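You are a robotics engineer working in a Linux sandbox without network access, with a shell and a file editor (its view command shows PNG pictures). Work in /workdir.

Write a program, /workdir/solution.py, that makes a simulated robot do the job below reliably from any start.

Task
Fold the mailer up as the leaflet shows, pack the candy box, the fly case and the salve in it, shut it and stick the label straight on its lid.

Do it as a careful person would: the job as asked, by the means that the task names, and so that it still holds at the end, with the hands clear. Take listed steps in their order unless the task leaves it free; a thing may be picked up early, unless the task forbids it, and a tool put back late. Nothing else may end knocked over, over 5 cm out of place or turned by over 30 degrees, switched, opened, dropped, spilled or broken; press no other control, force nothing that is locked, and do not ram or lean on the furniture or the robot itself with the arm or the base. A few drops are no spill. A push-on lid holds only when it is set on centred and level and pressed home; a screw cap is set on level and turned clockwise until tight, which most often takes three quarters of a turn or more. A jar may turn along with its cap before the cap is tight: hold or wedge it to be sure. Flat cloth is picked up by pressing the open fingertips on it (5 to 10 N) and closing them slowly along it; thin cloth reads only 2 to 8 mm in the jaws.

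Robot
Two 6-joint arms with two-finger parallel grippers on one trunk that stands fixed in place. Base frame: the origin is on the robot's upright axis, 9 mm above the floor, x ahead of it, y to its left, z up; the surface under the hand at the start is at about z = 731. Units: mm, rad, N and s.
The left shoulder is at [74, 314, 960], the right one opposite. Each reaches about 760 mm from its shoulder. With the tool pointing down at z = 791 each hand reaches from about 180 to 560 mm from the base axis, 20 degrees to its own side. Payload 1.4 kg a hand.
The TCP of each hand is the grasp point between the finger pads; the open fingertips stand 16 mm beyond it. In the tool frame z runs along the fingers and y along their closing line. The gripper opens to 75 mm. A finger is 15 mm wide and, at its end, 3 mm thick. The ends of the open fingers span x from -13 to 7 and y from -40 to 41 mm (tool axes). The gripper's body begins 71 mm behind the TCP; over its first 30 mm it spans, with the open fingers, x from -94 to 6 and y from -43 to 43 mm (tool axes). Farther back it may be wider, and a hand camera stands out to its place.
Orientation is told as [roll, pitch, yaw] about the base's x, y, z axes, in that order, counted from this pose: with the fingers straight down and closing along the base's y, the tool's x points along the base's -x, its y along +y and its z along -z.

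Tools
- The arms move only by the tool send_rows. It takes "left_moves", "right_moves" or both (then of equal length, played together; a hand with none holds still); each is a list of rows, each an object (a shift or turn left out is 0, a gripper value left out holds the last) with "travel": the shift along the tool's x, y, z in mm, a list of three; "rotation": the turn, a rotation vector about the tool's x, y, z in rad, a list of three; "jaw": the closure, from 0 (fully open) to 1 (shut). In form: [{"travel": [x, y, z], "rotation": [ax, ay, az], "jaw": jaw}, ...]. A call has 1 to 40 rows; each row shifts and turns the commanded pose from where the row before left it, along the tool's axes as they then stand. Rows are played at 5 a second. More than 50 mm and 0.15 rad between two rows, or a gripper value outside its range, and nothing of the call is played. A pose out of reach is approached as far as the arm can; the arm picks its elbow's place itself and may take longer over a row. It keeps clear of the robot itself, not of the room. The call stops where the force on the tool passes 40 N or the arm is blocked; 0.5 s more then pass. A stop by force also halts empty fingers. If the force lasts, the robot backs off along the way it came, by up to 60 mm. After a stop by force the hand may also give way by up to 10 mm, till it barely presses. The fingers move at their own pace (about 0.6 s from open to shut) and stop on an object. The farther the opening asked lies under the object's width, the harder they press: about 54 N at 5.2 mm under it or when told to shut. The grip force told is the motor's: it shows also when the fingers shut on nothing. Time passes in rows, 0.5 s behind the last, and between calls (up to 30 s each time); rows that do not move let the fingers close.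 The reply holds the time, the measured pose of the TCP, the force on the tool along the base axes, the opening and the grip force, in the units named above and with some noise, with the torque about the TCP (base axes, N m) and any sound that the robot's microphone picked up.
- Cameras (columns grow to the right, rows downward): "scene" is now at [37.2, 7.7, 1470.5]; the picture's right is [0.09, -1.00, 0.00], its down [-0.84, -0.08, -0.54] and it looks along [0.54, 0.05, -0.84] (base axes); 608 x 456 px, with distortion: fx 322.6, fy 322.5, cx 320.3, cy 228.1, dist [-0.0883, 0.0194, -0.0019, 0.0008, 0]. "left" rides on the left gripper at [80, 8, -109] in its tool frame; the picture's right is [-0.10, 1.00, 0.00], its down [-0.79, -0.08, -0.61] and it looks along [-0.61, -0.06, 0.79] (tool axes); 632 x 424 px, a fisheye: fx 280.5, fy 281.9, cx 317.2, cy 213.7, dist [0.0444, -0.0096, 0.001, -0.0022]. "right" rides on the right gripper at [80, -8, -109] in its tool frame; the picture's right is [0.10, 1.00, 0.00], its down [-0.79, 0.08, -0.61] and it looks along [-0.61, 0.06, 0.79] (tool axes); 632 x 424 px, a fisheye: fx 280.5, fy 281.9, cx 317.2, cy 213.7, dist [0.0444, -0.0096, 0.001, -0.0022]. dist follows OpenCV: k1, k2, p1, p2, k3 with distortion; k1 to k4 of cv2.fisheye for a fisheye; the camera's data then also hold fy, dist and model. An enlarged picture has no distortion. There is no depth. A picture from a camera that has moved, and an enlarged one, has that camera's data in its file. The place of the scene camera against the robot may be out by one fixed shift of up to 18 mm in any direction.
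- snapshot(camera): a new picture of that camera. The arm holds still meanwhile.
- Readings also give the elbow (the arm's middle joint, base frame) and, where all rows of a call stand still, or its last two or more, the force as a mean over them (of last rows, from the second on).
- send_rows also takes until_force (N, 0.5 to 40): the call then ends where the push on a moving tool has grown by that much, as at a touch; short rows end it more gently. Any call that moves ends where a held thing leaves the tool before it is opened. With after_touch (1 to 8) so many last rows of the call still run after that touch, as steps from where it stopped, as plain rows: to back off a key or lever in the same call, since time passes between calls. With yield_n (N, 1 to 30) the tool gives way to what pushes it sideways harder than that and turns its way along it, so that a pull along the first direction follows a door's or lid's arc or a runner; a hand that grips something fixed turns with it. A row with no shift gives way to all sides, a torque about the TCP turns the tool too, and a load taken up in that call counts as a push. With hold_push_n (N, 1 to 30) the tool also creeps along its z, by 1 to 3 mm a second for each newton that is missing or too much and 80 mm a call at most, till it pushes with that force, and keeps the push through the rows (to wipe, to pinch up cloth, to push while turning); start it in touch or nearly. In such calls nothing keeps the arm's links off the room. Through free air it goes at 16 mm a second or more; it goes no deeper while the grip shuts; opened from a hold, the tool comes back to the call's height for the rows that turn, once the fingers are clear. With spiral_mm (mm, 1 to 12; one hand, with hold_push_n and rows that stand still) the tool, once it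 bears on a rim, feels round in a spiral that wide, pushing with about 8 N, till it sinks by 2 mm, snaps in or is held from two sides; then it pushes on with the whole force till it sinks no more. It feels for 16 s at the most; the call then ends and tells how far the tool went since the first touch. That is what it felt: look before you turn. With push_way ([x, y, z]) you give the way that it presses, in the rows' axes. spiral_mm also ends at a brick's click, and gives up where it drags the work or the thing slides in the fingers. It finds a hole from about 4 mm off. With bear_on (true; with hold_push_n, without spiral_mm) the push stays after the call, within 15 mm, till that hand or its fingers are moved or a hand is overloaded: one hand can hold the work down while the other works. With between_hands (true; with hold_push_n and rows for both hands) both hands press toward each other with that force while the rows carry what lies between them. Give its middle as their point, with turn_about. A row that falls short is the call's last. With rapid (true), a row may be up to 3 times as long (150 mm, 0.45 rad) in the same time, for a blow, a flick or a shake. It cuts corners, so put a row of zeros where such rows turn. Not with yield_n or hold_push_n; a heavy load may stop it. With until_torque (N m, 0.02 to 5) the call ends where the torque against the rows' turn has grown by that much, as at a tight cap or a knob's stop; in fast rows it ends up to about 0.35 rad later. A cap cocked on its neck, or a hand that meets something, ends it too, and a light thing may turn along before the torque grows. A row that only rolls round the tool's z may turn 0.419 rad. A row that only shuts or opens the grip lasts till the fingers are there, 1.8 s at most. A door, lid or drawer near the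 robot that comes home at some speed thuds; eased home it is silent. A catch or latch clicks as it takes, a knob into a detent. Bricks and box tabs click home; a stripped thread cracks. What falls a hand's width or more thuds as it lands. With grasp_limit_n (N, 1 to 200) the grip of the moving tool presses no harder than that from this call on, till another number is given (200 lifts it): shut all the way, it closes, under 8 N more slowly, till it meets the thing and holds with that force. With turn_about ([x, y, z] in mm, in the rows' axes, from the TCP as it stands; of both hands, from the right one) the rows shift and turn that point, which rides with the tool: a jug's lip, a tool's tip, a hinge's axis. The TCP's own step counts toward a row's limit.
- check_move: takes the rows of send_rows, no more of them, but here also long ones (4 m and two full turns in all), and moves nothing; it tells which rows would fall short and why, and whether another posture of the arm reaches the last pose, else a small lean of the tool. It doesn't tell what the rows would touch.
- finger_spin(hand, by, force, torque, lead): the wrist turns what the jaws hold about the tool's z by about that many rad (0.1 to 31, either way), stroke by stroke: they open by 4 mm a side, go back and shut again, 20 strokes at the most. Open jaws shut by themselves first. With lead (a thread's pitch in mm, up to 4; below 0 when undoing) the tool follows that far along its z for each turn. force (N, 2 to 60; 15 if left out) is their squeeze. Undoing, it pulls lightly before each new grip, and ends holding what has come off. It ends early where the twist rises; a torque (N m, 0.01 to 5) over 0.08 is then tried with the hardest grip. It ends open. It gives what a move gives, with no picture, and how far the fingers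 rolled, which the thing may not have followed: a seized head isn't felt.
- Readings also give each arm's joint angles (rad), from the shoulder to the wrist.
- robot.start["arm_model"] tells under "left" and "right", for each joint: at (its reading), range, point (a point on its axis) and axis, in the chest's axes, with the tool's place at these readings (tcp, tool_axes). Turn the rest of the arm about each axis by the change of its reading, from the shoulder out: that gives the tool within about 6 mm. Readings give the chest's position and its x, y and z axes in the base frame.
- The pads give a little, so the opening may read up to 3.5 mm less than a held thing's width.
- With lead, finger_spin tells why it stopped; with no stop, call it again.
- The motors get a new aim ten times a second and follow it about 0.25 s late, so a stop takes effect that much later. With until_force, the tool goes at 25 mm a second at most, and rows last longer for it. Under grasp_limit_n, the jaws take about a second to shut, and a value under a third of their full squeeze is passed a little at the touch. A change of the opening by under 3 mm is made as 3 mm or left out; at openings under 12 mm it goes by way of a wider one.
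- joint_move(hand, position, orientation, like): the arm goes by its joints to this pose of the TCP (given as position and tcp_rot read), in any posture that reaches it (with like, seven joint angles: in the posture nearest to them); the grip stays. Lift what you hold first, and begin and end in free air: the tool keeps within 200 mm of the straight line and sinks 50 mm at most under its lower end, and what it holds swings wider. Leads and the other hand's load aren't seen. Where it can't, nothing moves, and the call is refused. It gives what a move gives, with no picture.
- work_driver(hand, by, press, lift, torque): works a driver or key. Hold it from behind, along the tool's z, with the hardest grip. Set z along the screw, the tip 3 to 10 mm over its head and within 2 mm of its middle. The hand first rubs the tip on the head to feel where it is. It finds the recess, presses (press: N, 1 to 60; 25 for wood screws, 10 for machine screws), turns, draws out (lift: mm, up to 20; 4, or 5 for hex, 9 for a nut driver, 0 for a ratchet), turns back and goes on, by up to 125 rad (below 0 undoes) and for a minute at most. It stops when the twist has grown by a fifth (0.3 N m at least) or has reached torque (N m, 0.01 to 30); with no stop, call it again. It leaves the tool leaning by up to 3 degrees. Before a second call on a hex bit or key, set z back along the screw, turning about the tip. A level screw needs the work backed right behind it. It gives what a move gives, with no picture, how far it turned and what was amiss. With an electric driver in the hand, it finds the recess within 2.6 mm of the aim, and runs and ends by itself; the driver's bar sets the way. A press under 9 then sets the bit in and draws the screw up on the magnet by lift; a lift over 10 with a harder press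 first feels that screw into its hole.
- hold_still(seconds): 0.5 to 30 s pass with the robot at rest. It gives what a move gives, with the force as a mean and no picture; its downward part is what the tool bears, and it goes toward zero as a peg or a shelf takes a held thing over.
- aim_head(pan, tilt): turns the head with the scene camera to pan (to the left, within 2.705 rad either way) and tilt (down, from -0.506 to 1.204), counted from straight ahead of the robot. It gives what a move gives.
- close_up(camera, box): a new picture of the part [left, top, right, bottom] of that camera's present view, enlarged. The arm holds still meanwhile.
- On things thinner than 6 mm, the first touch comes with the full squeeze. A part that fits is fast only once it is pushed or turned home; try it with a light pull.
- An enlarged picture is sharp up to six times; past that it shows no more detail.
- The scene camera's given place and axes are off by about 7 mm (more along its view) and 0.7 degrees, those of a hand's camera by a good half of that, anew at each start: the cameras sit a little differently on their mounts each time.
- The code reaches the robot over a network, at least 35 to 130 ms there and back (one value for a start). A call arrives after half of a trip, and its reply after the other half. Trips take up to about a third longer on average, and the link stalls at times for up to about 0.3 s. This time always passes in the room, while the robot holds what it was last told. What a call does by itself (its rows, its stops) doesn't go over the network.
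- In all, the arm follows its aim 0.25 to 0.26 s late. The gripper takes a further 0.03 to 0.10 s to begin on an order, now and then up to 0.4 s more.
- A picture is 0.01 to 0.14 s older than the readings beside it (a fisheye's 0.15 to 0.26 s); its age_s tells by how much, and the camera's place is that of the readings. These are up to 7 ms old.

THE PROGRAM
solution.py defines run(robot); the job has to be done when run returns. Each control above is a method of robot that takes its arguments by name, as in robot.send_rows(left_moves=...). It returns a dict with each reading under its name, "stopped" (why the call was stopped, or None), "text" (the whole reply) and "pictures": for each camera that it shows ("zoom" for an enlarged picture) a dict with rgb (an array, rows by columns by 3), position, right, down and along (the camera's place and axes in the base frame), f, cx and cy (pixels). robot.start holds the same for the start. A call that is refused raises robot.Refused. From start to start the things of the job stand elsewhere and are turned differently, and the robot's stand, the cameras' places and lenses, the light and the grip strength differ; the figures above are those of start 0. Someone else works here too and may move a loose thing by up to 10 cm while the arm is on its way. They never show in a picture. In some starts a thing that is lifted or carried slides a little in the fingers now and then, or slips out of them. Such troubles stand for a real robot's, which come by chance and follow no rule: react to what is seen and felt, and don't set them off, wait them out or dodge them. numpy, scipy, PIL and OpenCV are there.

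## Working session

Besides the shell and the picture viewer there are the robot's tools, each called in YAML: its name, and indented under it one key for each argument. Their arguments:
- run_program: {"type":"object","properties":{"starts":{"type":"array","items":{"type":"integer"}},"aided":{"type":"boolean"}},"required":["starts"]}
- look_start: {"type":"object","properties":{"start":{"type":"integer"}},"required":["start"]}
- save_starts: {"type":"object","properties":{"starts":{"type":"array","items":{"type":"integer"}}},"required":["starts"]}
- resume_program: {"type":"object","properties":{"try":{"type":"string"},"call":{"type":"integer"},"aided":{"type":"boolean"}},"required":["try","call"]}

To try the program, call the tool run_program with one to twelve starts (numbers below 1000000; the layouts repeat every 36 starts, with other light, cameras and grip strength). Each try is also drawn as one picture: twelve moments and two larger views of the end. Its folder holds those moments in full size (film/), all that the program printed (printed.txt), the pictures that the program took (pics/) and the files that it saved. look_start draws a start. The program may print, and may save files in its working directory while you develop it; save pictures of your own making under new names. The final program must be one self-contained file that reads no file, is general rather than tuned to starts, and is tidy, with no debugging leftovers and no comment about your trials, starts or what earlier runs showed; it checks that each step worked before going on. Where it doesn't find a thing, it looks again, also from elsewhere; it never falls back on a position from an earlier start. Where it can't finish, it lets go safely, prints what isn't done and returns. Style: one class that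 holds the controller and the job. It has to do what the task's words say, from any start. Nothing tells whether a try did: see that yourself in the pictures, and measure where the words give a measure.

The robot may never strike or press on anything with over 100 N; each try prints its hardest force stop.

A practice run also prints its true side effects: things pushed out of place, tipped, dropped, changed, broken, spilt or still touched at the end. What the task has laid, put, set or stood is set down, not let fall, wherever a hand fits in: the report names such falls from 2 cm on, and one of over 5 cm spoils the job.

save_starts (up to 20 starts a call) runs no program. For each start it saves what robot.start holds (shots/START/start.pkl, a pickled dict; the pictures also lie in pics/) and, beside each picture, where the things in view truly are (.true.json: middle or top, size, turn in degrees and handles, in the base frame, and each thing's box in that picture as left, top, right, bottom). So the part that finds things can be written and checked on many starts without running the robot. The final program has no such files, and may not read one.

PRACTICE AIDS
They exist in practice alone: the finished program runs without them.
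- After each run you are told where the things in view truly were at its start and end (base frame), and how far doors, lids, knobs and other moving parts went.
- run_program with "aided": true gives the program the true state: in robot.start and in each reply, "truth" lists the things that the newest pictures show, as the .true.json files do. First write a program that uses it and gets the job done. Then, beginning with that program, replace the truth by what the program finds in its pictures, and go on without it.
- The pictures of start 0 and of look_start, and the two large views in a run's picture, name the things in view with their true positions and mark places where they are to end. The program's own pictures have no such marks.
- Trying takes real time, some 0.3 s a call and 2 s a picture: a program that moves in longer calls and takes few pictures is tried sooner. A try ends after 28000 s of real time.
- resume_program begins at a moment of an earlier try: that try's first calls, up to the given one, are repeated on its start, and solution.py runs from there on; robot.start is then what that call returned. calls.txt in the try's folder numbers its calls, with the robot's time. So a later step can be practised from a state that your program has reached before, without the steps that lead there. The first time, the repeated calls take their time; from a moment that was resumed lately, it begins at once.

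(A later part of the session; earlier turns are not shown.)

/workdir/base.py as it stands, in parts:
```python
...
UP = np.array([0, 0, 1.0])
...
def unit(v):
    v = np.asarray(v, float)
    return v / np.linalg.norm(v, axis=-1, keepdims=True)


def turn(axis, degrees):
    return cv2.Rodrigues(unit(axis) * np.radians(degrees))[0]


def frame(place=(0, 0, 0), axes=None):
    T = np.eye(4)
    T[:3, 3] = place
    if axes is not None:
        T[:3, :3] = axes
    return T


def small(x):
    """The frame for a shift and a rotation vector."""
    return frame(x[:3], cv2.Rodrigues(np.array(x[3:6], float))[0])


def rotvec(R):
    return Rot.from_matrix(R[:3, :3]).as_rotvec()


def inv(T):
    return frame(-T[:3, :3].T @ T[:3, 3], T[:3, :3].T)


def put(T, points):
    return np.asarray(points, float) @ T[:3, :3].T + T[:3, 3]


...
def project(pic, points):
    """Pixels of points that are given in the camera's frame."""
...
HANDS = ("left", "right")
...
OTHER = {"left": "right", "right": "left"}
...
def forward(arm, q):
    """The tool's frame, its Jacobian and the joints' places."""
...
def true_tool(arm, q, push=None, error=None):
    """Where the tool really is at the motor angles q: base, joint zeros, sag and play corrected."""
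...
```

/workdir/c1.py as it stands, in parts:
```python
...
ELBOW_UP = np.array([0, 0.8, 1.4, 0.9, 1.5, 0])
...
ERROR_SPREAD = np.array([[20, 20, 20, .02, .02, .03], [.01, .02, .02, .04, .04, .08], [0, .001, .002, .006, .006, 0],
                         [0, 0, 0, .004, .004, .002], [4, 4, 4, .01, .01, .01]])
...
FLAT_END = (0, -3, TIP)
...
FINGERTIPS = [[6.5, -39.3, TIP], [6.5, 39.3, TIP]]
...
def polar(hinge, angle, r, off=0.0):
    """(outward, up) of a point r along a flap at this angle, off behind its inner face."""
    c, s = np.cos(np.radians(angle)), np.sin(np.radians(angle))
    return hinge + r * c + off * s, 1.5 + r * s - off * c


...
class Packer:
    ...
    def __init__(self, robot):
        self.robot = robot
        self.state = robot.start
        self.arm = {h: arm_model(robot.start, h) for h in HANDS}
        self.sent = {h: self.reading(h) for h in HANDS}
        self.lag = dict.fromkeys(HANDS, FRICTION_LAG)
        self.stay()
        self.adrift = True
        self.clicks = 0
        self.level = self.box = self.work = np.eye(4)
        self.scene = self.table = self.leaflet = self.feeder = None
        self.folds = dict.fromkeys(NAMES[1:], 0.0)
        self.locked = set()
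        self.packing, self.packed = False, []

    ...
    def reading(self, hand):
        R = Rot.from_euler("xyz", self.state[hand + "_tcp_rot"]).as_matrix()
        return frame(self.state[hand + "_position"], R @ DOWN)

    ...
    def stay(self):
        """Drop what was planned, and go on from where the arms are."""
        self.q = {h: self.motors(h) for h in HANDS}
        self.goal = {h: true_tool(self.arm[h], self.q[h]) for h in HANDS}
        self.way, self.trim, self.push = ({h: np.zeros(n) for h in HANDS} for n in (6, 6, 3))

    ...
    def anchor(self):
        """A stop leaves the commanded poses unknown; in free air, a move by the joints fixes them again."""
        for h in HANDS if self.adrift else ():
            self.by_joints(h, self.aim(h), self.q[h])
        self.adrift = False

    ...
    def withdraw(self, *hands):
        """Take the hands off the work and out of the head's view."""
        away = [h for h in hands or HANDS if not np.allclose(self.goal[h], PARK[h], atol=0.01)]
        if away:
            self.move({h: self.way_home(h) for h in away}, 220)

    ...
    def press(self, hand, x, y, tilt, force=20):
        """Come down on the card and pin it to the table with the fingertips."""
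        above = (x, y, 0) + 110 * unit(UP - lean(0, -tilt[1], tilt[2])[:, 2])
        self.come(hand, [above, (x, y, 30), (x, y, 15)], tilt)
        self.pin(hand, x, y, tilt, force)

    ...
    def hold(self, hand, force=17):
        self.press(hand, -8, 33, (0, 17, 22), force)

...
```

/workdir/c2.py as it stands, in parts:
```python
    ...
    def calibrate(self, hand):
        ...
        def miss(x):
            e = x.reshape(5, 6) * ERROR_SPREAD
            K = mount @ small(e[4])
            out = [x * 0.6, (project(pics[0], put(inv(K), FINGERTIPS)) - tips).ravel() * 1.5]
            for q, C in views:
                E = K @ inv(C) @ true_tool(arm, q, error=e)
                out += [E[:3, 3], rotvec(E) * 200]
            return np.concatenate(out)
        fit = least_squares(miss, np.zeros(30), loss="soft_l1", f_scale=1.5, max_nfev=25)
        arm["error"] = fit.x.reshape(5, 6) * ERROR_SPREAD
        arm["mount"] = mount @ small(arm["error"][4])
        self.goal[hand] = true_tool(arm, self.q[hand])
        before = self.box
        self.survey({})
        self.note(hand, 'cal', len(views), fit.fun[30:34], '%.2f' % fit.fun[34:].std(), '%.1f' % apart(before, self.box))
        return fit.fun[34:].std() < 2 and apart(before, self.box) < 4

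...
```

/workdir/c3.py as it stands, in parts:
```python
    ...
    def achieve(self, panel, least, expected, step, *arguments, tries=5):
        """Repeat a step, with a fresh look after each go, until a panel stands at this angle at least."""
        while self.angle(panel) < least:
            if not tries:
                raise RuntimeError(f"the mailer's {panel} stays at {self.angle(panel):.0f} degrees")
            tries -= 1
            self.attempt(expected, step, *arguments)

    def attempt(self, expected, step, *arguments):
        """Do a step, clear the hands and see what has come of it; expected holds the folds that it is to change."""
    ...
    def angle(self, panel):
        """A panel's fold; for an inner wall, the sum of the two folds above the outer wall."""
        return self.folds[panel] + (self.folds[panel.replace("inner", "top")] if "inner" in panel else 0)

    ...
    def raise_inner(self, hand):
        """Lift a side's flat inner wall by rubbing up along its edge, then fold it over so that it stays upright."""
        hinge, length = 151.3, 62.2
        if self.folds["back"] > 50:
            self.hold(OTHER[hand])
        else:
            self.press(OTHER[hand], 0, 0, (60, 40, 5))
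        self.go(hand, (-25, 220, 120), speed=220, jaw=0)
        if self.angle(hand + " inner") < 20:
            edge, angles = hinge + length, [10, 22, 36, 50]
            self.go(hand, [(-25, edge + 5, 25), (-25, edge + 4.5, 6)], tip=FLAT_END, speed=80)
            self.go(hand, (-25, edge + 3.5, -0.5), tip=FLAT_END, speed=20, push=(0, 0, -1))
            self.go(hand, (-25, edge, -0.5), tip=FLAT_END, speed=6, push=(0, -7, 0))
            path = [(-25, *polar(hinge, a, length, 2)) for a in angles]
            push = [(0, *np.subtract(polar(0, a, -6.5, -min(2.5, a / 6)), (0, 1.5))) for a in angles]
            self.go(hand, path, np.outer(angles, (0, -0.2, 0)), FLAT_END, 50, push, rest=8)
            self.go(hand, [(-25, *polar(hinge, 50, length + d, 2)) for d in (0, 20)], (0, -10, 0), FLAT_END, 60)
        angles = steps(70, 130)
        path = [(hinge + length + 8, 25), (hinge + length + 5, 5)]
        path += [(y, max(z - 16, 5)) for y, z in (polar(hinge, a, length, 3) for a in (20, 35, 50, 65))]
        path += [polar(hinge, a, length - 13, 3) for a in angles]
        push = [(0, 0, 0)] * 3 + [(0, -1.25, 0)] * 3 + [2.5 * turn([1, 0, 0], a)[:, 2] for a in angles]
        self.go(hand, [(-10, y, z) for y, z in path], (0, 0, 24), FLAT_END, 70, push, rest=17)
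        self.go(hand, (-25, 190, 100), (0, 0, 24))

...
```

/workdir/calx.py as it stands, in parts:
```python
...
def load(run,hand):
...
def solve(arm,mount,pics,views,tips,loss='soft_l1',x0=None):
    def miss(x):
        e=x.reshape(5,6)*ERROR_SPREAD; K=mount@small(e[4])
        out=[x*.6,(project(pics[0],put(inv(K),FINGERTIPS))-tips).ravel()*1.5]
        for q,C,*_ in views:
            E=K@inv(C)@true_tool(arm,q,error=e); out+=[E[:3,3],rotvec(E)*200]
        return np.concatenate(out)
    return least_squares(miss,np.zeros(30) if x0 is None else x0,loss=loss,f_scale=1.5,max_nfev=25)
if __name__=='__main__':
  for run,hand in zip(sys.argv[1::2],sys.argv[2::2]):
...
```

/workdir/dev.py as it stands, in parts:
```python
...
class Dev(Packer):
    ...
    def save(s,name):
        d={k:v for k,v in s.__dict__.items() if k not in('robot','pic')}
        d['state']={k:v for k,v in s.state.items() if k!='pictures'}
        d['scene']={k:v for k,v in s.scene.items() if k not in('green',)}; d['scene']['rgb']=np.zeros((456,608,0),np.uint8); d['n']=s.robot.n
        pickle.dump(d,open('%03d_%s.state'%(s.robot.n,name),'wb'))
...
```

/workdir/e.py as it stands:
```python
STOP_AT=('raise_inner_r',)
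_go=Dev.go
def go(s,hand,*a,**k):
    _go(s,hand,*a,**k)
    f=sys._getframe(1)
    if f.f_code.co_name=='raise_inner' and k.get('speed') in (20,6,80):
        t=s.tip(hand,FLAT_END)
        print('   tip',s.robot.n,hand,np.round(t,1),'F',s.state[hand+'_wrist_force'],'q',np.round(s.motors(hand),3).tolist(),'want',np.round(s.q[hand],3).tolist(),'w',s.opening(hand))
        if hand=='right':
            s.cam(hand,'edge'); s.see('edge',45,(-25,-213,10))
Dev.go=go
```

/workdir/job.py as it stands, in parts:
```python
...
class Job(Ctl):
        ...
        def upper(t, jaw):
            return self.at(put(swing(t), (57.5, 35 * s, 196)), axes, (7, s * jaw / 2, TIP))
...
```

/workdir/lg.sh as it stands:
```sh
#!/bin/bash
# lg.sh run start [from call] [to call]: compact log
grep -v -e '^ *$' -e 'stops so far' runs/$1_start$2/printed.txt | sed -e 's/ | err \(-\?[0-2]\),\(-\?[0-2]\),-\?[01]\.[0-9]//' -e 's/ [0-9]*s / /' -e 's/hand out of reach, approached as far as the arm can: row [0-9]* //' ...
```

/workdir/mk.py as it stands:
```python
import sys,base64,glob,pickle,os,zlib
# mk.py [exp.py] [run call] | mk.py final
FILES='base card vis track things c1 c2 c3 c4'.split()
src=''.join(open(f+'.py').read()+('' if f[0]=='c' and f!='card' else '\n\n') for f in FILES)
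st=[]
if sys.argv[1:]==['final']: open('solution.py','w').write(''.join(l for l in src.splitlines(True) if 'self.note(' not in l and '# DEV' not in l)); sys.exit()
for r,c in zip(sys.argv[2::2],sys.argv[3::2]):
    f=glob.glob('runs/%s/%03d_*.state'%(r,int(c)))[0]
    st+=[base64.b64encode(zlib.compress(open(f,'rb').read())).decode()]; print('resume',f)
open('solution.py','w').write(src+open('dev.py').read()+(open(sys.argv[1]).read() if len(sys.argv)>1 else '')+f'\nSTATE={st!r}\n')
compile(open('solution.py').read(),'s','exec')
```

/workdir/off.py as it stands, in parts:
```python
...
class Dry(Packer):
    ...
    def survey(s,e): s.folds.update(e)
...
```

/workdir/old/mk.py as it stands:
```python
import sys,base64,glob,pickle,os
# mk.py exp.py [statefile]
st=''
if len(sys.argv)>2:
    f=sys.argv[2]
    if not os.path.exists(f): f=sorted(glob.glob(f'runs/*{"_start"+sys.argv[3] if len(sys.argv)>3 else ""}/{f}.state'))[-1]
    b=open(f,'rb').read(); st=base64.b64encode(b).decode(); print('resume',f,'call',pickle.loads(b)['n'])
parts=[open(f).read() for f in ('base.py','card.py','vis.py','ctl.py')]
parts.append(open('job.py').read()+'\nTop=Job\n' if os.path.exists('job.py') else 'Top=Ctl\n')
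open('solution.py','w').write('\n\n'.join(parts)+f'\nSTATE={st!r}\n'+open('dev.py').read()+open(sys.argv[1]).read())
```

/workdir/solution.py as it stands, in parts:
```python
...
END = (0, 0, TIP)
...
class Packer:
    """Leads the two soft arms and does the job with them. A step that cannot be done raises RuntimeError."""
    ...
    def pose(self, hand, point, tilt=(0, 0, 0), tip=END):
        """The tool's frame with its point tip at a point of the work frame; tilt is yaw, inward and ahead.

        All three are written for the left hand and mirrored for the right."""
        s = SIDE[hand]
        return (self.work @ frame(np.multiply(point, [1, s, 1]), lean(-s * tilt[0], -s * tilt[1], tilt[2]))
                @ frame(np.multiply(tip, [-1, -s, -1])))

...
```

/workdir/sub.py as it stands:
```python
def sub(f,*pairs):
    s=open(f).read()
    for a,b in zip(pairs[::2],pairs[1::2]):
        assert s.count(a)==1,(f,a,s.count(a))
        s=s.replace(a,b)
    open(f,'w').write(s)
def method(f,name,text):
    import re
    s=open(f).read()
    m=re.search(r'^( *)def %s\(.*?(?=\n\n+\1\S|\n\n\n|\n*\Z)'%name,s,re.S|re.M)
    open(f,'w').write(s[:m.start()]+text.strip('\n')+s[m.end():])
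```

```bash
cd /workdir && nproc && cat > t.py <<'E'
from calx import *
from multiprocessing import Pool
def one(a):
    try:
        arm,box,mount,pics,views,tips=load(*a)
        p={k:v for k,v in pics[0].items() if k not in('green',)}; p['rgb']=p['rgb'][...,:0]
        return a,(arm,box,mount,[p],views,tips)
    except Exception as e: return a,None
runs=sorted(glob.glob('runs/115_*')+glob.glob('runs/108_*')+glob.glob('runs/106_*')+glob.glob('runs/119_*'))
with Pool(4) as P: D={a:d for a,d in P.map(one,[(r,h) for r in runs for h in HANDS]) if d}
pickle.dump(D,open('calx.pkl','wb')); print(len(D))
E
OMP_NUM_THREADS=1 python3 t.py; cat > t2.py <<'E'
from calx import *
from multiprocessing import Pool
D=pickle.load(open('calx.pkl','rb'))
def model(kind,arm,q,e,y):
    if kind=='gain': return true_tool(arm,q+y*0.02*(q-ELBOW_UP),error=e)
    T=true_tool(arm,q,error=e); _,J,P=forward(arm,q)
    if kind=='turn':
        T=T.copy(); T[:3,:3]=cv2.Rodrigues(J[3:]@(y*[0,0,0,.06,.04,0]))[0]@T[:3,:3]
    if kind=='links':
        T=T.copy(); T[:3,3]+=10*(y[0]*unit(P[2]-P[1])+y[1]*unit(P[3]-P[2])+y[2]*unit(P[4]-P[3]))
    if kind=='tool': T=T@frame(10*y[:3])
    return T
def fitk(d,kind):
    arm,box,mount,pics,views,tips=d
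    def miss(x):
        e=x[:30].reshape(5,6)*ERROR_SPREAD; K=mount@small(e[4])
        out=[x*.6,(project(pics[0],put(inv(K),FINGERTIPS))-tips).ravel()*1.5]
        for q,C,*_ in views:
            E=K@inv(C)@model(kind,arm,q,e,x[30:]); out+=[E[:3,3],rotvec(E)*200]
        return np.concatenate(out)
    return least_squares(miss,np.zeros(36),loss='soft_l1',f_scale=1.5,max_nfev=25)
K=('none','gain','turn','links','tool')
def one(a): return a,[fitk(D[a],k) for k in K]
if __name__=='__main__':
  keys=sorted(D,key=lambda a:-abs(D[a][0]['error'][1,3]))[:12]
  with Pool(4) as P:
    for a,F in P.map(one,keys): print(a,'%.3f'%D[a][0]['error'][1,3],' '.join('%s %.2f/%.0f'%(k,f.fun[40:].std(),f.cost) for k,f in zip(K,F)))
E
OMP_NUM_THREADS=1 python3 t2.py
```

```text
2
74
('runs/115_start1319', 'right') 0.139 none 1.60/48 gain 1.59/44 turn 1.57/45 links 1.60/44 tool 1.63/47
('runs/119_start1355', 'right') 0.136 none 1.89/57 gain 1.90/53 turn 1.86/54 links 1.90/52 tool 1.90/55
('runs/106_start737', 'right') -0.114 none 1.03/23 gain 0.94/22 turn 0.99/22 links 1.01/22 tool 1.00/22
('runs/106_start1211', 'right') 0.114 none 1.38/37 gain 1.36/34 turn 1.38/37 links 1.37/34 tool 1.41/36
('runs/108_start737', 'right') -0.112 none 1.12/26 gain 1.04/24 turn 1.10/24 links 1.13/25 tool 1.07/23
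('runs/115_start1314', 'left') 0.090 none 1.47/38 gain 1.42/34 turn 1.45/37 links 1.35/33 tool 1.48/35
('runs/115_start1313', 'right') -0.090 none 0.78/15 gain 0.72/14 turn 0.71/14 links 0.76/15 tool 0.74/14
('runs/115_start1296', 'right') -0.079 none 0.62/14 gain 0.62/14 turn 0.51/11 links 0.55/11 tool 0.58/11
('runs/108_start1251', 'left') -0.078 none 1.04/24 gain 0.99/22 turn 1.03/24 links 0.98/22 tool 1.02/22
('runs/115_start1319', 'left') 0.077 none 1.07/27 gain 1.03/25 turn 0.97/25 links 0.88/23 tool 1.07/27
('runs/108_start1236', 'right') 0.075 none 0.59/11 gain 0.57/10 turn 0.58/10 links 0.57/10 tool 0.58/10
('runs/115_start1308', 'right') 0.073 none 0.60/12 gain 0.56/11 turn 0.58/12 links 0.50/10 tool 0.47/8
```

```bash
cd /workdir && cat > t2.py <<'E'
from calx import *
from multiprocessing import Pool
D=pickle.load(open('calx.pkl','rb'))
def model(kind,arm,q,e,y):
    if kind=='none': return true_tool(arm,q,error=e)
    _,J,P=forward(arm,q); z=np.r_[0,0,0,y[:3]*.06]
    lam=40*np.exp(y[3]); w=200*np.exp(y[4])
    if kind=='d6':
        A=J*np.array([1,1,1,w,w,w])[:,None]; d=z-A.T@np.linalg.solve(A@A.T+lam**2*np.eye(6),np.r_[J[:3]@z,0,0,0])
    if kind=='d3':
        A=J[:3]; d=z-A.T@np.linalg.solve(A@A.T+lam**2*np.eye(3),A@z)
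    if kind=='d3arm':
        A=J[:3]*[1,1,1,0,0,0]; d=z-A.T@np.linalg.solve(A@A.T+lam**2*np.eye(3),J[:3]@z)
    return true_tool(arm,q,error=e+np.outer([0,1,0,0,0],d))
def fitk(d,kind):
    arm,box,mount,pics,views,tips=d
    def miss(x):
        e=x[:30].reshape(5,6)*ERROR_SPREAD; K=mount@small(e[4])
        out=[x*.6,(project(pics[0],put(inv(K),FINGERTIPS))-tips).ravel()*1.5]
        for q,C,*_ in views:
            E=K@inv(C)@model(kind,arm,q,e,x[30:]); out+=[E[:3,3],rotvec(E)*200]
        return np.concatenate(out)
    return least_squares(miss,np.r_[np.zeros(30),.1,.1,.1,0,0,0],loss='soft_l1',f_scale=1.5,max_nfev=40)
K=('none','d6','d3','d3arm')
def one(a): return a,[fitk(D[a],k) for k in K]
if __name__=='__main__':
  keys=sorted(D,key=lambda a:-abs(D[a][0]['error'][1,3]))[:10]
  with Pool(2) as P:
    for a,F in P.map(one,keys): print(a,'%.3f'%D[a][0]['error'][1,3],' '.join('%s %.2f/%.0f %s'%(k,f.fun[40:].std(),f.cost,f.x[30:35] if k!='none' else '') for k,f in zip(K,F)))
E
OMP_NUM_THREADS=1 python3 t2.py
```

```text
('runs/115_start1319', 'right') 0.139 none 1.60/48  d6 1.26/38 [ 1.2  1.8 -0.6  2.4  2.5] d3 1.61/47 [0.1 0.3 0.1 0.3 0. ] d3arm 1.60/47 [-0.2  0.3  0.2 -0.3  0. ]
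('runs/119_start1355', 'right') 0.136 none 1.89/57  d6 1.52/43 [ 1.8  1.6 -0.7  2.3  2.6] d3 1.82/54 [1.2 1.3 0.4 2.9 0. ] d3arm 1.81/53 [1.2 1.2 0.5 2.7 0. ]
('runs/106_start737', 'right') -0.114 none 1.03/23  d6 1.00/22 [-0.   0.3  0.1  0.7 -0.1] d3 1.00/22 [ 0.   0.3  0.1 -0.   0. ] d3arm 1.01/22 [ 0.1  0.3  0.2 -0.1  0. ]
('runs/106_start1211', 'right') 0.114 none 1.38/37  d6 1.16/32 [ 1.3  1.1 -0.3  2.4  2.3] d3 1.38/37 [0.1 0.1 0.1 0.1 0. ] d3arm 1.38/37 [-0.1  0.1  0.2 -0.1  0. ]
('runs/108_start737', 'right') -0.112 none 1.12/26  d6 1.10/25 [-0.1  0.3 -0.1  0.5 -0.2] d3 1.11/25 [ 0.   0.3  0.  -0.   0. ] d3arm 1.11/25 [ 0.   0.3  0.1 -0.   0. ]
('runs/115_start1314', 'left') 0.090 none 1.47/38  d6 1.45/35 [0.4 0.1 0.5 0.8 1.7] d3 1.48/37 [-0.1  0.   0.3  0.   0. ] d3arm 1.46/36 [-0.3  0.1  0.4 -0.4  0. ]
('runs/115_start1313', 'right') -0.090 none 0.78/15  d6 0.64/13 [0.1 0.7 0.2 2.  0.7] d3 0.72/14 [0.2 0.3 0.1 0.5 0. ] d3arm 0.71/14 [0.1 0.3 0.2 0.1 0. ]
('runs/115_start1296', 'right') -0.079 none 0.62/14  d6 0.50/11 [ 0.4  0.2 -0.  -1.  -0.3] d3 0.56/12 [0.4 0.4 0.1 1.8 0. ] d3arm 0.53/11 [0.5 0.2 0.1 0.3 0. ]
('runs/108_start1251', 'left') -0.078 none 1.04/24  d6 1.03/24 [ 0.1  0.   0.   0.1 -0.5] d3 1.02/23 [0.3 0.  0.1 0.  0. ] d3arm 1.03/24 [ 0.1 -0.   0.1 -0.2  0. ]
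('runs/115_start1319', 'left') 0.077 none 1.07/27  d6 0.89/24 [-0.6 -0.1  0.1 -1.1 -0.9] d3 0.98/26 [-0.5 -0.2  0.   0.1  0. ] d3arm 0.91/24 [-0.7 -0.2 -0.  -0.4  0. ]
```

```bash
cd /workdir && cat > e0.py <<'E'
def begin(j):
    r=j.robot; up=[{'travel':[0,0,-25]}]*6
    j.state=r.send_rows(left_moves=up,right_moves=up); j.sent={h:j.reading(h) for h in HANDS}; j.stay(); j.adrift=True; j.anchor(); j.withdraw()
    j.box=frame([446,-14,j.box[2,3]],turn(UP,3)); j.survey({})
def zoom(j,h,t):
    Image.fromarray(j.robot.close_up(camera=h,box=[270,150,370,225])['pictures']['zoom']['rgb']).save('z_%03d_%s.png'%(j.robot.n,t))
def lift(s,hand,dz=0,f=7,down=0,lean=0,parts=False,speed=50,up=2.5):
    hinge, length = 151.3, 62.2
    s.hold(OTHER[hand])
    s.go(hand, (-25, 220, 120), speed=220, jaw=0)
    edge, angles = hinge + length, [10, 22, 36, 50]; t=(0,lean,0)
    s.go(hand, [(-25, edge + 5, 25), (-25, edge + 4.5, 6)], t, tip=FLAT_END, speed=80)
    s.go(hand, (-25, edge + 3.5, -0.5+dz), t, tip=FLAT_END, speed=20, push=(0, 0, -1-down))
    if parts: zoom(s,hand,'land')
    s.go(hand, (-25, edge, -0.5+dz), t, tip=FLAT_END, speed=6, push=(0, -f, -down))
    if parts: zoom(s,hand,'push')
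    path = np.array([(-25, *polar(hinge, a, length, 2)) for a in angles])+dz*UP
    push = np.array([(0, *np.subtract(polar(0, a, .5-f, -min(up, a / 6)), (0, 1.5))) for a in angles])
    tilts=np.outer(angles, (0, -0.2, 0))+t
    if parts==2:
        for k in range(4): s.go(hand,path[k],tilts[k],FLAT_END,speed,push[k]); zoom(s,hand,'l%d'%k)
    else: s.go(hand, path, tilts, FLAT_END, speed, push, rest=8)
    s.go(hand, [(-25, *polar(hinge, 50, length + d, 2)) for d in (0, 20)], (0, lean-10, 0), FLAT_END, 60)
def trial(j,**k):
    print('TRY',k); j.work=j.box; lift(j,'right',**k); j.withdraw(); j.anchor(); j.survey({'right inner':20})
    return j.angle('right inner')>10
E
cat e0.py > e.py; cat >> e.py <<'E'
def exp(j):
    begin(j)
    for k in (dict(),dict(parts=1),dict(parts=2),dict(dz=-3,parts=1)):
        if trial(j,**k): break
E
python3 mk.py e.py 119_start1355 405
```

```text
resume runs/119_start1355/405_shift.state
```

resume_program:
  try: "118_start1355"
  call: 400
  aided: true

```text
start 1355: the program ran to its end; ended at 796 s after 63 calls; force stops 0; side effects: none; picture: runs/121_start1355/film.png
truly, at the start (base frame, mm): mailer middle [459.0, -22.0, 749.0], turned -72.0 degrees; candy box middle [525.0, 254.0, 756.0], turned 19.0 degrees; mailer inside top [463.0, -21.0, 751.0], turned -72.0 degrees; fly case middle [348.0, 304.0, 756.0], turned 93.0 degrees; salve middle [494.0, 386.0, 756.0], turned 110.0 degrees; label middle [599.0, -354.0, 823.0], turned -39.0 degrees; mailer front wall middle [383.0, -47.0, 749.0], turned to 0.0 degrees (shut 90.0, open 0.0); mailer left front ear middle [349.0, 60.0, 749.0], turned to -0.0 degrees (shut 90.0, open 0.0); mailer right front ear middle [419.0, -154.0, 749.0],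 turned to -0.0 degrees (shut 90.0, open 0.0); mailer left inner wall middle [401.0, 155.0, 749.0], turned to -0.0 degrees (shut 90.0, open 0.0); mailer left wall top middle [411.0, 125.0, 749.0], turned to -0.0 degrees (shut 90.0, open 0.0); mailer left outer wall middle [421.0, 94.0, 749.0], turned to -0.0 degrees (shut 90.0, open 0.0); mailer right outer wall middle [497.0, -139.0, 749.0], turned to -0.0 degrees (shut 90.0, open 0.0); mailer right wall top middle [507.0, -169.0, 749.0], turned to -0.0 degrees (shut 90.0, open 0.0); mailer left back ear middle [499.0, 109.0, 749.0], turned to 0.0 degrees (shut 90.0, open 0.0); mailer back wall middle [536.0, 3.0, 749.0], turned to -0.0 degrees (shut 90.0, open 0.0)
truly, at the end (base frame, mm): mailer middle [400.0, 29.0, 749.0], turned -82.0 degrees; candy box middle [488.0, 272.0, 756.0], turned 19.0 degrees; mailer inside top [404.0, 29.0, 751.0], turned -82.0 degrees; fly case middle [348.0, 304.0, 756.0], turned 93.0 degrees; salve middle [494.0, 386.0, 756.0], turned 110.0 degrees; label middle [599.0, -354.0, 823.0], turned -39.0 degrees; mailer left lid wing middle [441.0, 138.0, 857.0], turned to 0.1 degrees (shut 90.0, open 0.0); mailer left wall top middle [388.0, 118.0, 807.0], turned to 88.8 degrees (shut 90.0, open 0.0); mailer left front ear middle [358.0, 114.0, 777.0], turned to 89.4 degrees (shut 90.0, open 0.0); mailer left outer wall middle [387.0, 122.0, 778.0], turned to 89.5 degrees (shut 90.0, open 0.0); mailer right inner wall middle [424.0, -156.0, 752.0], turned to 1.5 degrees (shut 90.0, open 0.0); mailer left inner wall middle [388.0, 115.0, 779.0], turned to 90.5 degrees (shut 90.0, open 0.0); mailer right front ear middle [363.0, -89.0, 777.0], turned to -0.5 degrees (shut 90.0, open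 0.0); mailer right wall top middle [420.0, -125.0, 749.0], turned to 3.2 degrees (shut 90.0, open 0.0); mailer right lid wing middle [468.0, -66.0, 857.0], turned to 0.6 degrees (shut 90.0, open 0.0); mailer tuck flap middle [457.0, 37.0, 932.0], turned to -0.3 degrees (shut 90.0, open 0.0)
truly, parts that move: mailer front wall turns from 90 (shut) to 0 (open) degrees: 0 at the start, 0 to 88.4 on the way, 88.4 at the end; mailer left front ear turns from 90 (shut) to 0 (open) degrees: -0 at the start, -0 to 89.4 on the way, 89.4 at the end; mailer right front ear turns from 90 (shut) to 0 (open) degrees: -0 at the start, -0.5 to -0 on the way, -0.5 at the end; mailer left inner wall turns from 90 (shut) to 0 (open) degrees: -0 at the start, -0 to 90.5 on the way, 90.5 at the end; mailer left wall top turns from 90 (shut) to 0 (open) degrees: -0 at the start, -0 to 89.2 on the way, 88.8 at the end; mailer left outer wall turns from 90 (shut) to 0 (open) degrees: -0 at the start, -0 to 89.5 on the way, 89.5 at the end; mailer right outer wall turns from 90 (shut) to 0 (open) degrees: -0 at the start, -0 to 0.6 on the way, 0 at the end; mailer right wall top turns from 90 (shut) to 0 (open) degrees: -0 at the start, -0.4 to 4.9 on the way, 3.2 at the end
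```

```bash
cd /workdir && ./lg.sh 121 1355; grep -e " lift:" -e " pin:" runs/121_start1355/trace.txt; cat > zm.py <<'E'
from PIL import Image, ImageDraw
import glob,sys
fs=sorted(glob.glob('runs/%s_start*/z_*.png'%sys.argv[1]))
W=Image.new('RGB',(5*360,(len(fs)+4)//5*270))
for i,f in enumerate(fs):
    im=Image.open(f).convert('RGB').resize((360,270)); ImageDraw.Draw(im).text((4,4),f.split('/')[-1]); W.paste(im,(i%5*360,i//5*270))
W.save('a.png')
E
python3 zm.py 121
```

```text
[411 look] Lbe=89~90 at 378,25,6
TRY {}
[422 look] at 378,25,6
TRY {'parts': 1}
[435 look] at 378,25,6
TRY {'parts': 2}
[455 look] at 379,25,6
TRY {'dz': -3, 'parts': 1}
[468 look] Rt=3~-0 at 381,27,7
412 lift:2 L -29,50,107 e 0,1,-0 F -4,4,0 w0.0 | lid=-1
413 lift:2 L -9,34,13 e -1,1,-2 F 0,-0,2 w0.0 | 
414 pin:2 L -11,28,8 e -3,-5,6 F -3,2,25 w0.0 | 
415 lift:3 R -22,219,120 e 3,-1,-0 F -5,2,-1 w0.0 | 
416 lift:5 R -25,219,5 e 0,-2,-1 F -1,1,1 w0.0 | 
417 lift:6 R -24,220,-2 e 1,0,-2 F 1,0,1 w0.0 | 
418 lift:8 R -27,215,-3 e -2,-1,-2 F -3,8,1 w0.0 | 
419 lift:15 R -27,178,40 e -2,-18,-9 F -2,6,2 w0.0 | 
420 lift:16 R -23,209,68 e 2,-0,4 F -1,1,-0 w0.0 | 
423 lift:2 L -28,49,106 e 1,1,-1 F 1,0,-0 w0.0 | 
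424 lift:2 L -8,35,15 e -0,2,-0 F 1,-0,3 w0.0 | 
425 pin:2 L -9,29,8 e -1,-4,7 F -2,1,23 w0.0 | 
426 lift:3 R -25,217,115 e -0,-3,-5 F -5,2,-0 w0.0 | 
427 lift:5 R -26,218,5 e -1,-3,-1 F -0,1,1 w0.0 | 
428 lift:6 R -26,219,-4 e -1,-1,-3 F 0,0,2 w0.0 | 
430 lift:8 R -29,214,-3 e -4,-2,-2 F -4,9,2 w0.0 | 
432 lift:15 R -25,177,40 e 0,-18,-9 F -2,5,2 w0.0 | 
433 lift:16 R -24,209,64 e 1,0,1 F 0,-0,-3 w0.0 | 
436 lift:2 L -27,47,103 e 2,-1,-4 F 0,-0,0 w0.0 | 
437 lift:2 L -10,33,13 e -2,0,-2 F 0,-0,3 w0.0 | 
438 pin:2 L -11,28,6 e -3,-5,5 F -1,0,22 w0.0 | 
439 lift:3 R -22,218,118 e 3,-2,-2 F -6,3,0 w0.0 | 
440 lift:5 R -26,219,5 e -1,-2,-1 F 1,-0,2 w0.0 | 
441 lift:6 R -25,218,-4 e 0,-2,-3 F 0,-0,2 w0.0 | 
443 lift:8 R -26,215,-3 e -1,-2,-3 F -3,8,1 w0.0 | 
445 lift:14 R -25,214,9 e 0,-2,-1 F 1,7,-2 w0.0 | Rt=5 Ri=5
447 lift:14 R -20,181,25 e 5,-31,1 F 4,-2,-1 w0.0 | Rt=-0 Ri=-0
449 lift:14 R -27,173,31 e -2,-33,-6 F -3,2,-3 w0.0 | 
451 lift:14 R -28,179,40 e -3,-17,-8 F -4,6,2 w0.0 | 
453 lift:16 R -23,208,63 e 2,-0,-0 F 0,-0,-2 w0.0 | 
456 lift:2 L -33,44,103 e -4,-4,-4 F -4,3,0 w0.0 | 
457 lift:2 L -13,34,11 e -5,1,-4 F -1,1,2 w0.0 | 
458 pin:2 L -11,26,6 e -3,-7,5 F -1,-1,21 w0.0 | x=398
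459 lift:3 R -21,220,117 e 4,0,-3 F -5,1,-1 w0.0 | 
460 lift:5 R -25,220,5 e 0,-1,-1 F 0,0,2 w0.0 | 
461 lift:6 R -24,221,-4 e 1,1,-1 F 1,1,7 w0.0 | 
463 lift:8 R -28,215,-5 e -3,-1,-1 F -3,9,4 w0.0 | 
465 lift:15 R -25,178,38 e 0,-18,-8 F -3,4,0 w0.0 | Rt=3 Ri=2 x=400 y=29 yaw=8
466 lift:16 R -26,208,63 e -1,-1,-1 F 1,-1,-1 w0.0 | 
```

View /workdir/a.png

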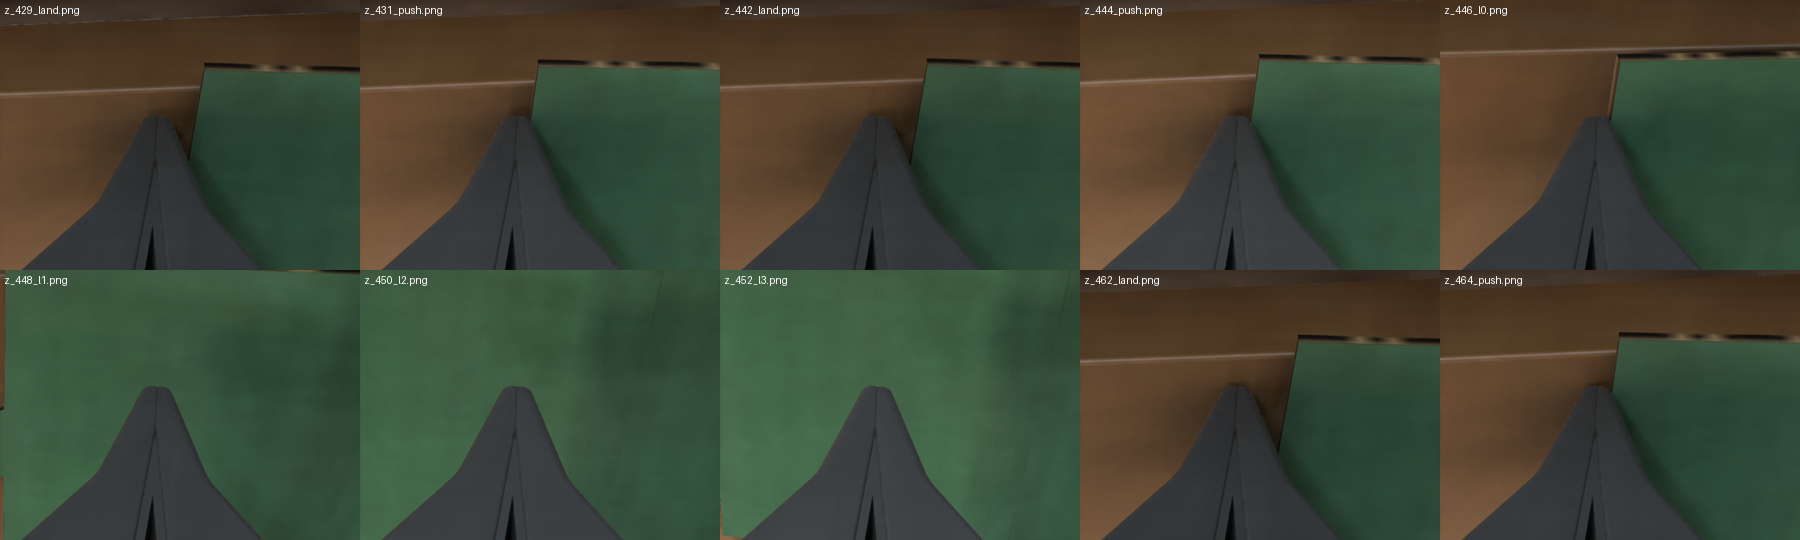

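```bash
cd /workdir && python3 - <<'E'
from sub import sub
sub('e0.py',"up=[{'travel':[0,0,-25]}]*6","up=lambda h:[{'travel':(25*j.reading(h)[2,:3]).tolist()}]*6; j.state=r.start","left_moves=up,right_moves=up","left_moves=up('left'),right_moves=up('right')",
 "speed=50,up=2.5)","speed=50,up=2.5,hold=17)","s.hold(OTHER[hand])","s.hold(OTHER[hand],hold)")
E
cat e0.py > e.py; cat >> e.py <<'E'
def exp(j):
    begin(j)
    for k in (dict(),dict(f=9,hold=22),dict(f=9,hold=22,dz=-2),dict(f=11,hold=26,dz=-2)):
        if trial(j,**k): break
E
python3 mk.py e.py 119_start1355 405
```

```text
resume runs/119_start1355/405_shift.state
```

resume_program:
  try: "118_start1355"
  call: 400
  aided: true

```text
start 1355: the program ran to its end; ended at 765 s after 38 calls; force stops 0; side effects: none; picture: runs/122_start1355/film.png
truly, at the start (base frame, mm): mailer middle [459.0, -22.0, 749.0], turned -72.0 degrees; candy box middle [525.0, 254.0, 756.0], turned 19.0 degrees; mailer inside top [463.0, -21.0, 751.0], turned -72.0 degrees; fly case middle [348.0, 304.0, 756.0], turned 93.0 degrees; salve middle [494.0, 386.0, 756.0], turned 110.0 degrees; label middle [599.0, -354.0, 823.0], turned -39.0 degrees; mailer front wall middle [383.0, -47.0, 749.0], turned to 0.0 degrees (shut 90.0, open 0.0); mailer left front ear middle [349.0, 60.0, 749.0], turned to -0.0 degrees (shut 90.0, open 0.0); mailer right front ear middle [419.0, -154.0, 749.0], turned to -0.0 degrees (shut 90.0, open 0.0); mailer left inner wall middle [401.0, 155.0, 749.0], turned to -0.0 degrees (shut 90.0, open 0.0); mailer left wall top middle [411.0, 125.0, 749.0], turned to -0.0 degrees (shut 90.0, open 0.0); mailer left outer wall middle [421.0, 94.0, 749.0], turned to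 -0.0 degrees (shut 90.0, open 0.0); mailer right outer wall middle [497.0, -139.0, 749.0], turned to -0.0 degrees (shut 90.0, open 0.0); mailer right wall top middle [507.0, -169.0, 749.0], turned to -0.0 degrees (shut 90.0, open 0.0); mailer left back ear middle [499.0, 109.0, 749.0], turned to 0.0 degrees (shut 90.0, open 0.0); mailer back wall middle [536.0, 3.0, 749.0], turned to -0.0 degrees (shut 90.0, open 0.0)
truly, at the end (base frame, mm): mailer middle [438.0, 12.0, 749.0], turned -93.0 degrees; candy box middle [488.0, 272.0, 756.0], turned 19.0 degrees; mailer inside top [442.0, 12.0, 751.0], turned -93.0 degrees; fly case middle [348.0, 304.0, 756.0], turned 93.0 degrees; salve middle [494.0, 386.0, 756.0], turned 110.0 degrees; label middle [599.0, -354.0, 823.0], turned -39.0 degrees; mailer right inner wall middle [427.0, -172.0, 760.0], turned to 19.9 degrees (shut 90.0, open 0.0); mailer right front ear middle [379.0, -97.0, 777.0], turned to -0.5 degrees (shut 90.0, open 0.0); mailer right wall top middle [429.0, -142.0, 749.0], turned to 1.4 degrees (shut 90.0, open 0.0); mailer left wall top middle [443.0, 102.0, 807.0], turned to 88.9 degrees (shut 90.0, open 0.0); mailer left front ear middle [414.0, 104.0, 777.0], turned to 89.4 degrees (shut 90.0, open 0.0); mailer left lid wing middle [500.0, 112.0, 857.0], turned to 0.1 degrees (shut 90.0, open 0.0); mailer right lid wing middle [488.0, -94.0, 857.0], turned to -1.4 degrees (shut 90.0, open 0.0); mailer left outer wall middle [444.0, 106.0, 778.0], turned to 89.5 degrees (shut 90.0, open 0.0); mailer left inner wall middle [443.0, 99.0, 779.0], turned to 90.4 degrees (shut 90.0, open 0.0); mailer right outer wall middle [431.0, -110.0, 749.0], turned to 0.2 degrees (shut 90.0, open 0.0)
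truly, parts that move: mailer front wall turns from 90 (shut) to 0 (open) degrees: 0 at the start, 0 to 88.4 on the way, 88.4 at the end; mailer left front ear turns from 90 (shut) to 0 (open) degrees: -0 at the start, -0 to 89.4 on the way, 89.4 at the end; mailer right front ear turns from 90 (shut) to 0 (open) degrees: -0 at the start, -0.5 to -0 on the way, -0.5 at the end; mailer left inner wall turns from 90 (shut) to 0 (open) degrees: -0 at the start, -0 to 90.4 on the way, 90.4 at the end; mailer left wall top turns from 90 (shut) to 0 (open) degrees: -0 at the start, -0 to 89.2 on the way, 88.9 at the end; mailer left outer wall turns from 90 (shut) to 0 (open) degrees: -0 at the start, -0 to 89.5 on the way, 89.5 at the end; mailer right outer wall turns from 90 (shut) to 0 (open) degrees: -0 at the start, -0 to 0.2 on the way, 0.2 at the end; mailer right wall top turns from 90 (shut) to 0 (open) degrees: -0 at the start, -0 to 13.9 on the way, 1.4 at the end
```

```bash
cd /workdir && ./lg.sh 122 1355; grep -e " lift:[681]" -e " pin:" runs/122_start1355/trace.txt
```

```text
[410 look] Lbe=89~90 at 418,9,-3
TRY {}
[421 look] at 418,9,-3
TRY {'f': 9, 'hold': 22}
[432 look] Rbe=-6~-0 at 419,10,-3
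TRY {'f': 9, 'hold': 22, 'dz': -2}
[443 look] Ri=20~23 at 419,10,-3
413 pin:2 L -8,29,8 e -0,-4,7 F -1,1,24 w0.0 | 
416 lift:6 R -26,219,-3 e -1,-1,-2 F -1,0,2 w0.0 | 
417 lift:8 R -26,215,-2 e -1,-2,-2 F -2,8,1 w0.0 | 
418 lift:15 R -26,178,41 e -1,-18,-8 F -4,5,0 w0.0 | 
419 lift:16 R -25,210,66 e -0,2,2 F -0,-0,-1 w0.0 | 
424 pin:2 L -9,30,4 e -1,-3,3 F -2,1,25 w0.0 | 
427 lift:6 R -25,220,-3 e -0,0,-3 F 1,0,2 w0.0 | 
428 lift:8 R -29,214,-2 e -4,-3,-2 F -5,10,1 w0.0 | 
429 lift:15 R -23,175,38 e 2,-20,-10 F -3,6,2 w0.0 | 
430 lift:16 R -24,209,65 e 1,-0,1 F 3,-2,-0 w0.0 | 
435 pin:2 L -6,28,8 e 2,-5,6 F -0,1,25 w0.0 | 
438 lift:6 R -24,220,-5 e 1,0,-2 F -0,1,6 w0.0 | 
439 lift:8 R -24,214,-4 e 1,-2,-2 F 0,9,-0 w0.0 | 
440 lift:15 R -28,189,45 e -3,-7,-1 F -4,6,4 w0.0 | Rt=14 Ri=45
441 lift:16 R -25,211,64 e 0,3,0 F 5,-2,-1 w0.0 | Rt=1 Ri=20
```

```bash
cd /workdir && cp old/v115/solution.py solution.py && cat > t2.py <<'E'
from calx import *
import re
from multiprocessing import Pool
D=pickle.load(open('calx.pkl','rb'))
def model(kind,arm,q,e,y):
    T=true_tool(arm,q,error=e)
    if kind=='stretch':
        r=unit((T[:3,3]-arm['point'][0])*[1,1,0]); T=T.copy(); T[:3,3]+=10*max(1.5-q[2],0)**2*(y[0]*r+y[1]*UP+y[2]*np.cross(UP,r))
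    return T
def fitk(d,kind):
    arm,box,mount,pics,views,tips=d
    def miss(x):
        e=x[:30].reshape(5,6)*ERROR_SPREAD; K=mount@small(e[4])
        out=[x*.6,(project(pics[0],put(inv(K),FINGERTIPS))-tips).ravel()*1.5]
        for q,C,*_ in views:
            w={'w1':np.clip((q[2]-.6)/.7,.1,1),'w2':np.clip((q[2]-.85)/.5,.05,1)}.get(kind,1)
            E=K@inv(C)@model(kind,arm,q,e,x[30:]); out+=[w*E[:3,3],rotvec(E)*200]
        return np.concatenate(out)
    return least_squares(miss,np.r_[(arm['error']/np.maximum(ERROR_SPREAD,1e-9)).ravel(),0,0,0],loss='soft_l1',f_scale=1.5,max_nfev=15)
K=('none','w1','w2','stretch')
def one(a):
    run,h=a
    try: L=[l for l in open(run+'/trace.txt') if ' raise_inner:11 '+h[0].upper() in l]
    except OSError: return
    if not L: return
    z=float(L[0].split()[3].split(',')[2]); F=float(L[0].split()[7].split(',')[2]); n=int(L[0].split()[0])
    st=[f for f in sorted(glob.glob(run+'/*.state')) if int(f.split('/')[-1][:3])<n][-1]
    s=pickle.load(open(st,'rb')); j=Packer.__new__(Packer); j.__dict__.update(s); j.work=j.box
    q=j.solve(h,j.pose(h,(-25,217,0)),ELBOW_UP)[0]
    fs=[fitk(D[a],k) for k in K]
    t=np.array([put(model(k,D[a][0],q,f.x[:30].reshape(5,6)*ERROR_SPREAD,f.x[30:]),END) for k,f in zip(K,fs)])
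    return a,D[a][0]['error'][1,3],z,F,t-t[0],[f.fun[37:].std() for f in fs],[v[0][2] for v in D[a][4]]
if __name__=='__main__':
    with Pool(2) as P: R=[r for r in P.map(one,list(D)) if r]
    pickle.dump(R,open('calr.pkl','wb'))
    R.sort(key=lambda r:r[1])
    for r in R[:7]+R[-8:]: print(r[0][0][5:],r[0][1],'%.3f'%r[1],'z',r[2],'F',r[3],'z alt',r[2]+r[4][1:,2],'res',np.array(r[5]))
    Z=np.array([r[2]+r[4][:,2] for r in R]); print(len(R),K,Z.mean(0).round(2).tolist(),Z.std(0).round(2).tolist(),[round(np.corrcoef([r[1] for r in R],z)[0,1],2) for z in Z.T]); print(np.array(R[0][6]))
E
OMP_NUM_THREADS=1 python3 t2.py
```

```text
106_start737 right -0.114 z 0.0 F 2.0 z alt [-0.   0.1  0.6] res [1.  0.5 0.4 0.7]
108_start737 right -0.112 z 0.0 F 1.0 z alt [-0.1 -0.1  0.5] res [1.1 0.5 0.4 0.7]
115_start1313 right -0.090 z -0.0 F 5.0 z alt [0.3 0.4 0.8] res [0.8 0.4 0.4 0.6]
115_start1296 right -0.079 z 2.0 F 8.0 z alt [1.6 1.8 1.8] res [0.6 0.5 0.4 0.6]
108_start1251 left -0.078 z 2.0 F 8.0 z alt [2.  2.1 1.5] res [1.  0.6 0.5 0.9]
115_start1323 left -0.067 z 1.0 F 6.0 z alt [1.  0.9 1.2] res [0.5 0.4 0.3 0.5]
106_start1215 left -0.066 z 2.0 F 8.0 z alt [1.8 1.7 1.9] res [0.5 0.4 0.4 0.5]
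106_start1206 left 0.072 z -2.0 F 5.0 z alt [-1.7 -1.8 -1.6] res [1.  0.5 0.4 0.8]
115_start1308 right 0.073 z -1.0 F 4.0 z alt [-1. -1. -1.] res [0.6 0.6 0.6 0.6]
108_start1236 right 0.075 z -1.0 F 2.0 z alt [-1. -1. -1.] res [0.6 0.6 0.6 0.6]
115_start1319 left 0.077 z -1.0 F 6.0 z alt [-0.   0.   0.3] res [1.1 0.7 0.7 0.9]
115_start1314 left 0.090 z -3.0 F 6.0 z alt [-1.7 -1.6 -1.3] res [1.5 0.6 0.5 0.6]
106_start1211 right 0.114 z -2.0 F 7.0 z alt [-1.3 -0.6 -0.6] res [1.4 0.9 0.6 0.8]
119_start1355 right 0.136 z -3.0 F 1.0 z alt [-0.5  0.1 -0.1] res [1.9 0.8 0.6 0.7]
115_start1319 right 0.139 z -3.0 F 2.0 z alt [-1.2 -0.5 -1. ] res [1.6 0.8 0.5 0.8]
72 ('none', 'w1', 'w2', 'stretch') [0.29, 0.33, 0.36, 0.41] [1.16, 0.95, 0.98, 0.89] [np.float64(-0.54), np.float64(-0.36), np.float64(-0.26), np.float64(-0.38)]
[0.7 1.6 1.2 2.  1.  0.9 1.3 2.2 1.8]
```

```bash
cd /workdir && grep -n "tries=" c?.py; python3 - <<'E'
from sub import sub
sub('c2.py',"""                out += [E[:3, 3], rotvec(E) * 200]
""","""                # The model is poor for a nearly straight elbow, so such a view's place counts for less.
                out += [E[:3, 3] * np.interp(q[2], [0.67, 1.3], [0.1, 1]), rotvec(E) * 200]
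""","return fit.fun[34:].std() < 2 and","return fit.fun[34:].std() < 1.6 and")
sub('c1.py',"        self.clicks = 0\n","        self.clicks = self.misses = 0\n")
sub('c3.py',"""        while self.angle(panel) < least:
            if not tries:
""","""        self.misses = 0
        while self.angle(panel) < least:
            if self.misses == tries:
""","""            tries -= 1
            self.attempt(expected, step, *arguments)
""","""            self.attempt(expected, step, *arguments)
            self.misses += 1
""","""        hinge, length = 151.3, 62.2
        if self.folds["back"] > 50:
            self.hold(OTHER[hand])
        else:
            self.press(OTHER[hand], 0, 0, (60, 40, 5))
""","""        hinge, length = 151.3, 62.2
        # After the edge has slipped off, the finger starts so many mm lower and pushes so many N harder.
        more = (0, 2, 1, 3, 2)[self.misses]
        more = (2, 3, 1, 0, 2)[self.misses]  # DEV
        if self.folds["back"] > 50:
            self.hold(OTHER[hand], 17 + 2 * more)
        else:
            self.press(OTHER[hand], 0, 0, (60, 40, 5), 20 + more)
""","(-25, edge + 3.5, -0.5), tip","(-25, edge + 3.5, -0.5 - more), tip",
"(-25, edge, -0.5), tip=FLAT_END, speed=6, push=(0, -7, 0))","(-25, edge, -0.5 - more), tip=FLAT_END, speed=6, push=(0, -7 - more, 0))",
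"            path = [(-25, *polar(hinge, a, length, 2)) for a in angles]","            path = [(-25, *polar(hinge, a, length, 2)) - more * UP for a in angles]",
"polar(0, a, -6.5, -min","polar(0, a, -6.5 - more, -min")
E
grep -n "^UP" base.py; python3 mk.py && python3 -c "print([(s,s%36) for s in (1391,1427,1386,1368,1397,1398,1394,1401,1390,1385,1393,1396)])"
```

```text
c3.py:4:    def achieve(self, panel, least, expected, step, *arguments, tries=5):
22:UP = np.array([0, 0, 1.0])
[(1391, 23), (1427, 23), (1386, 18), (1368, 0), (1397, 29), (1398, 30), (1394, 26), (1401, 33), (1390, 22), (1385, 17), (1393, 25), (1396, 28)]
```

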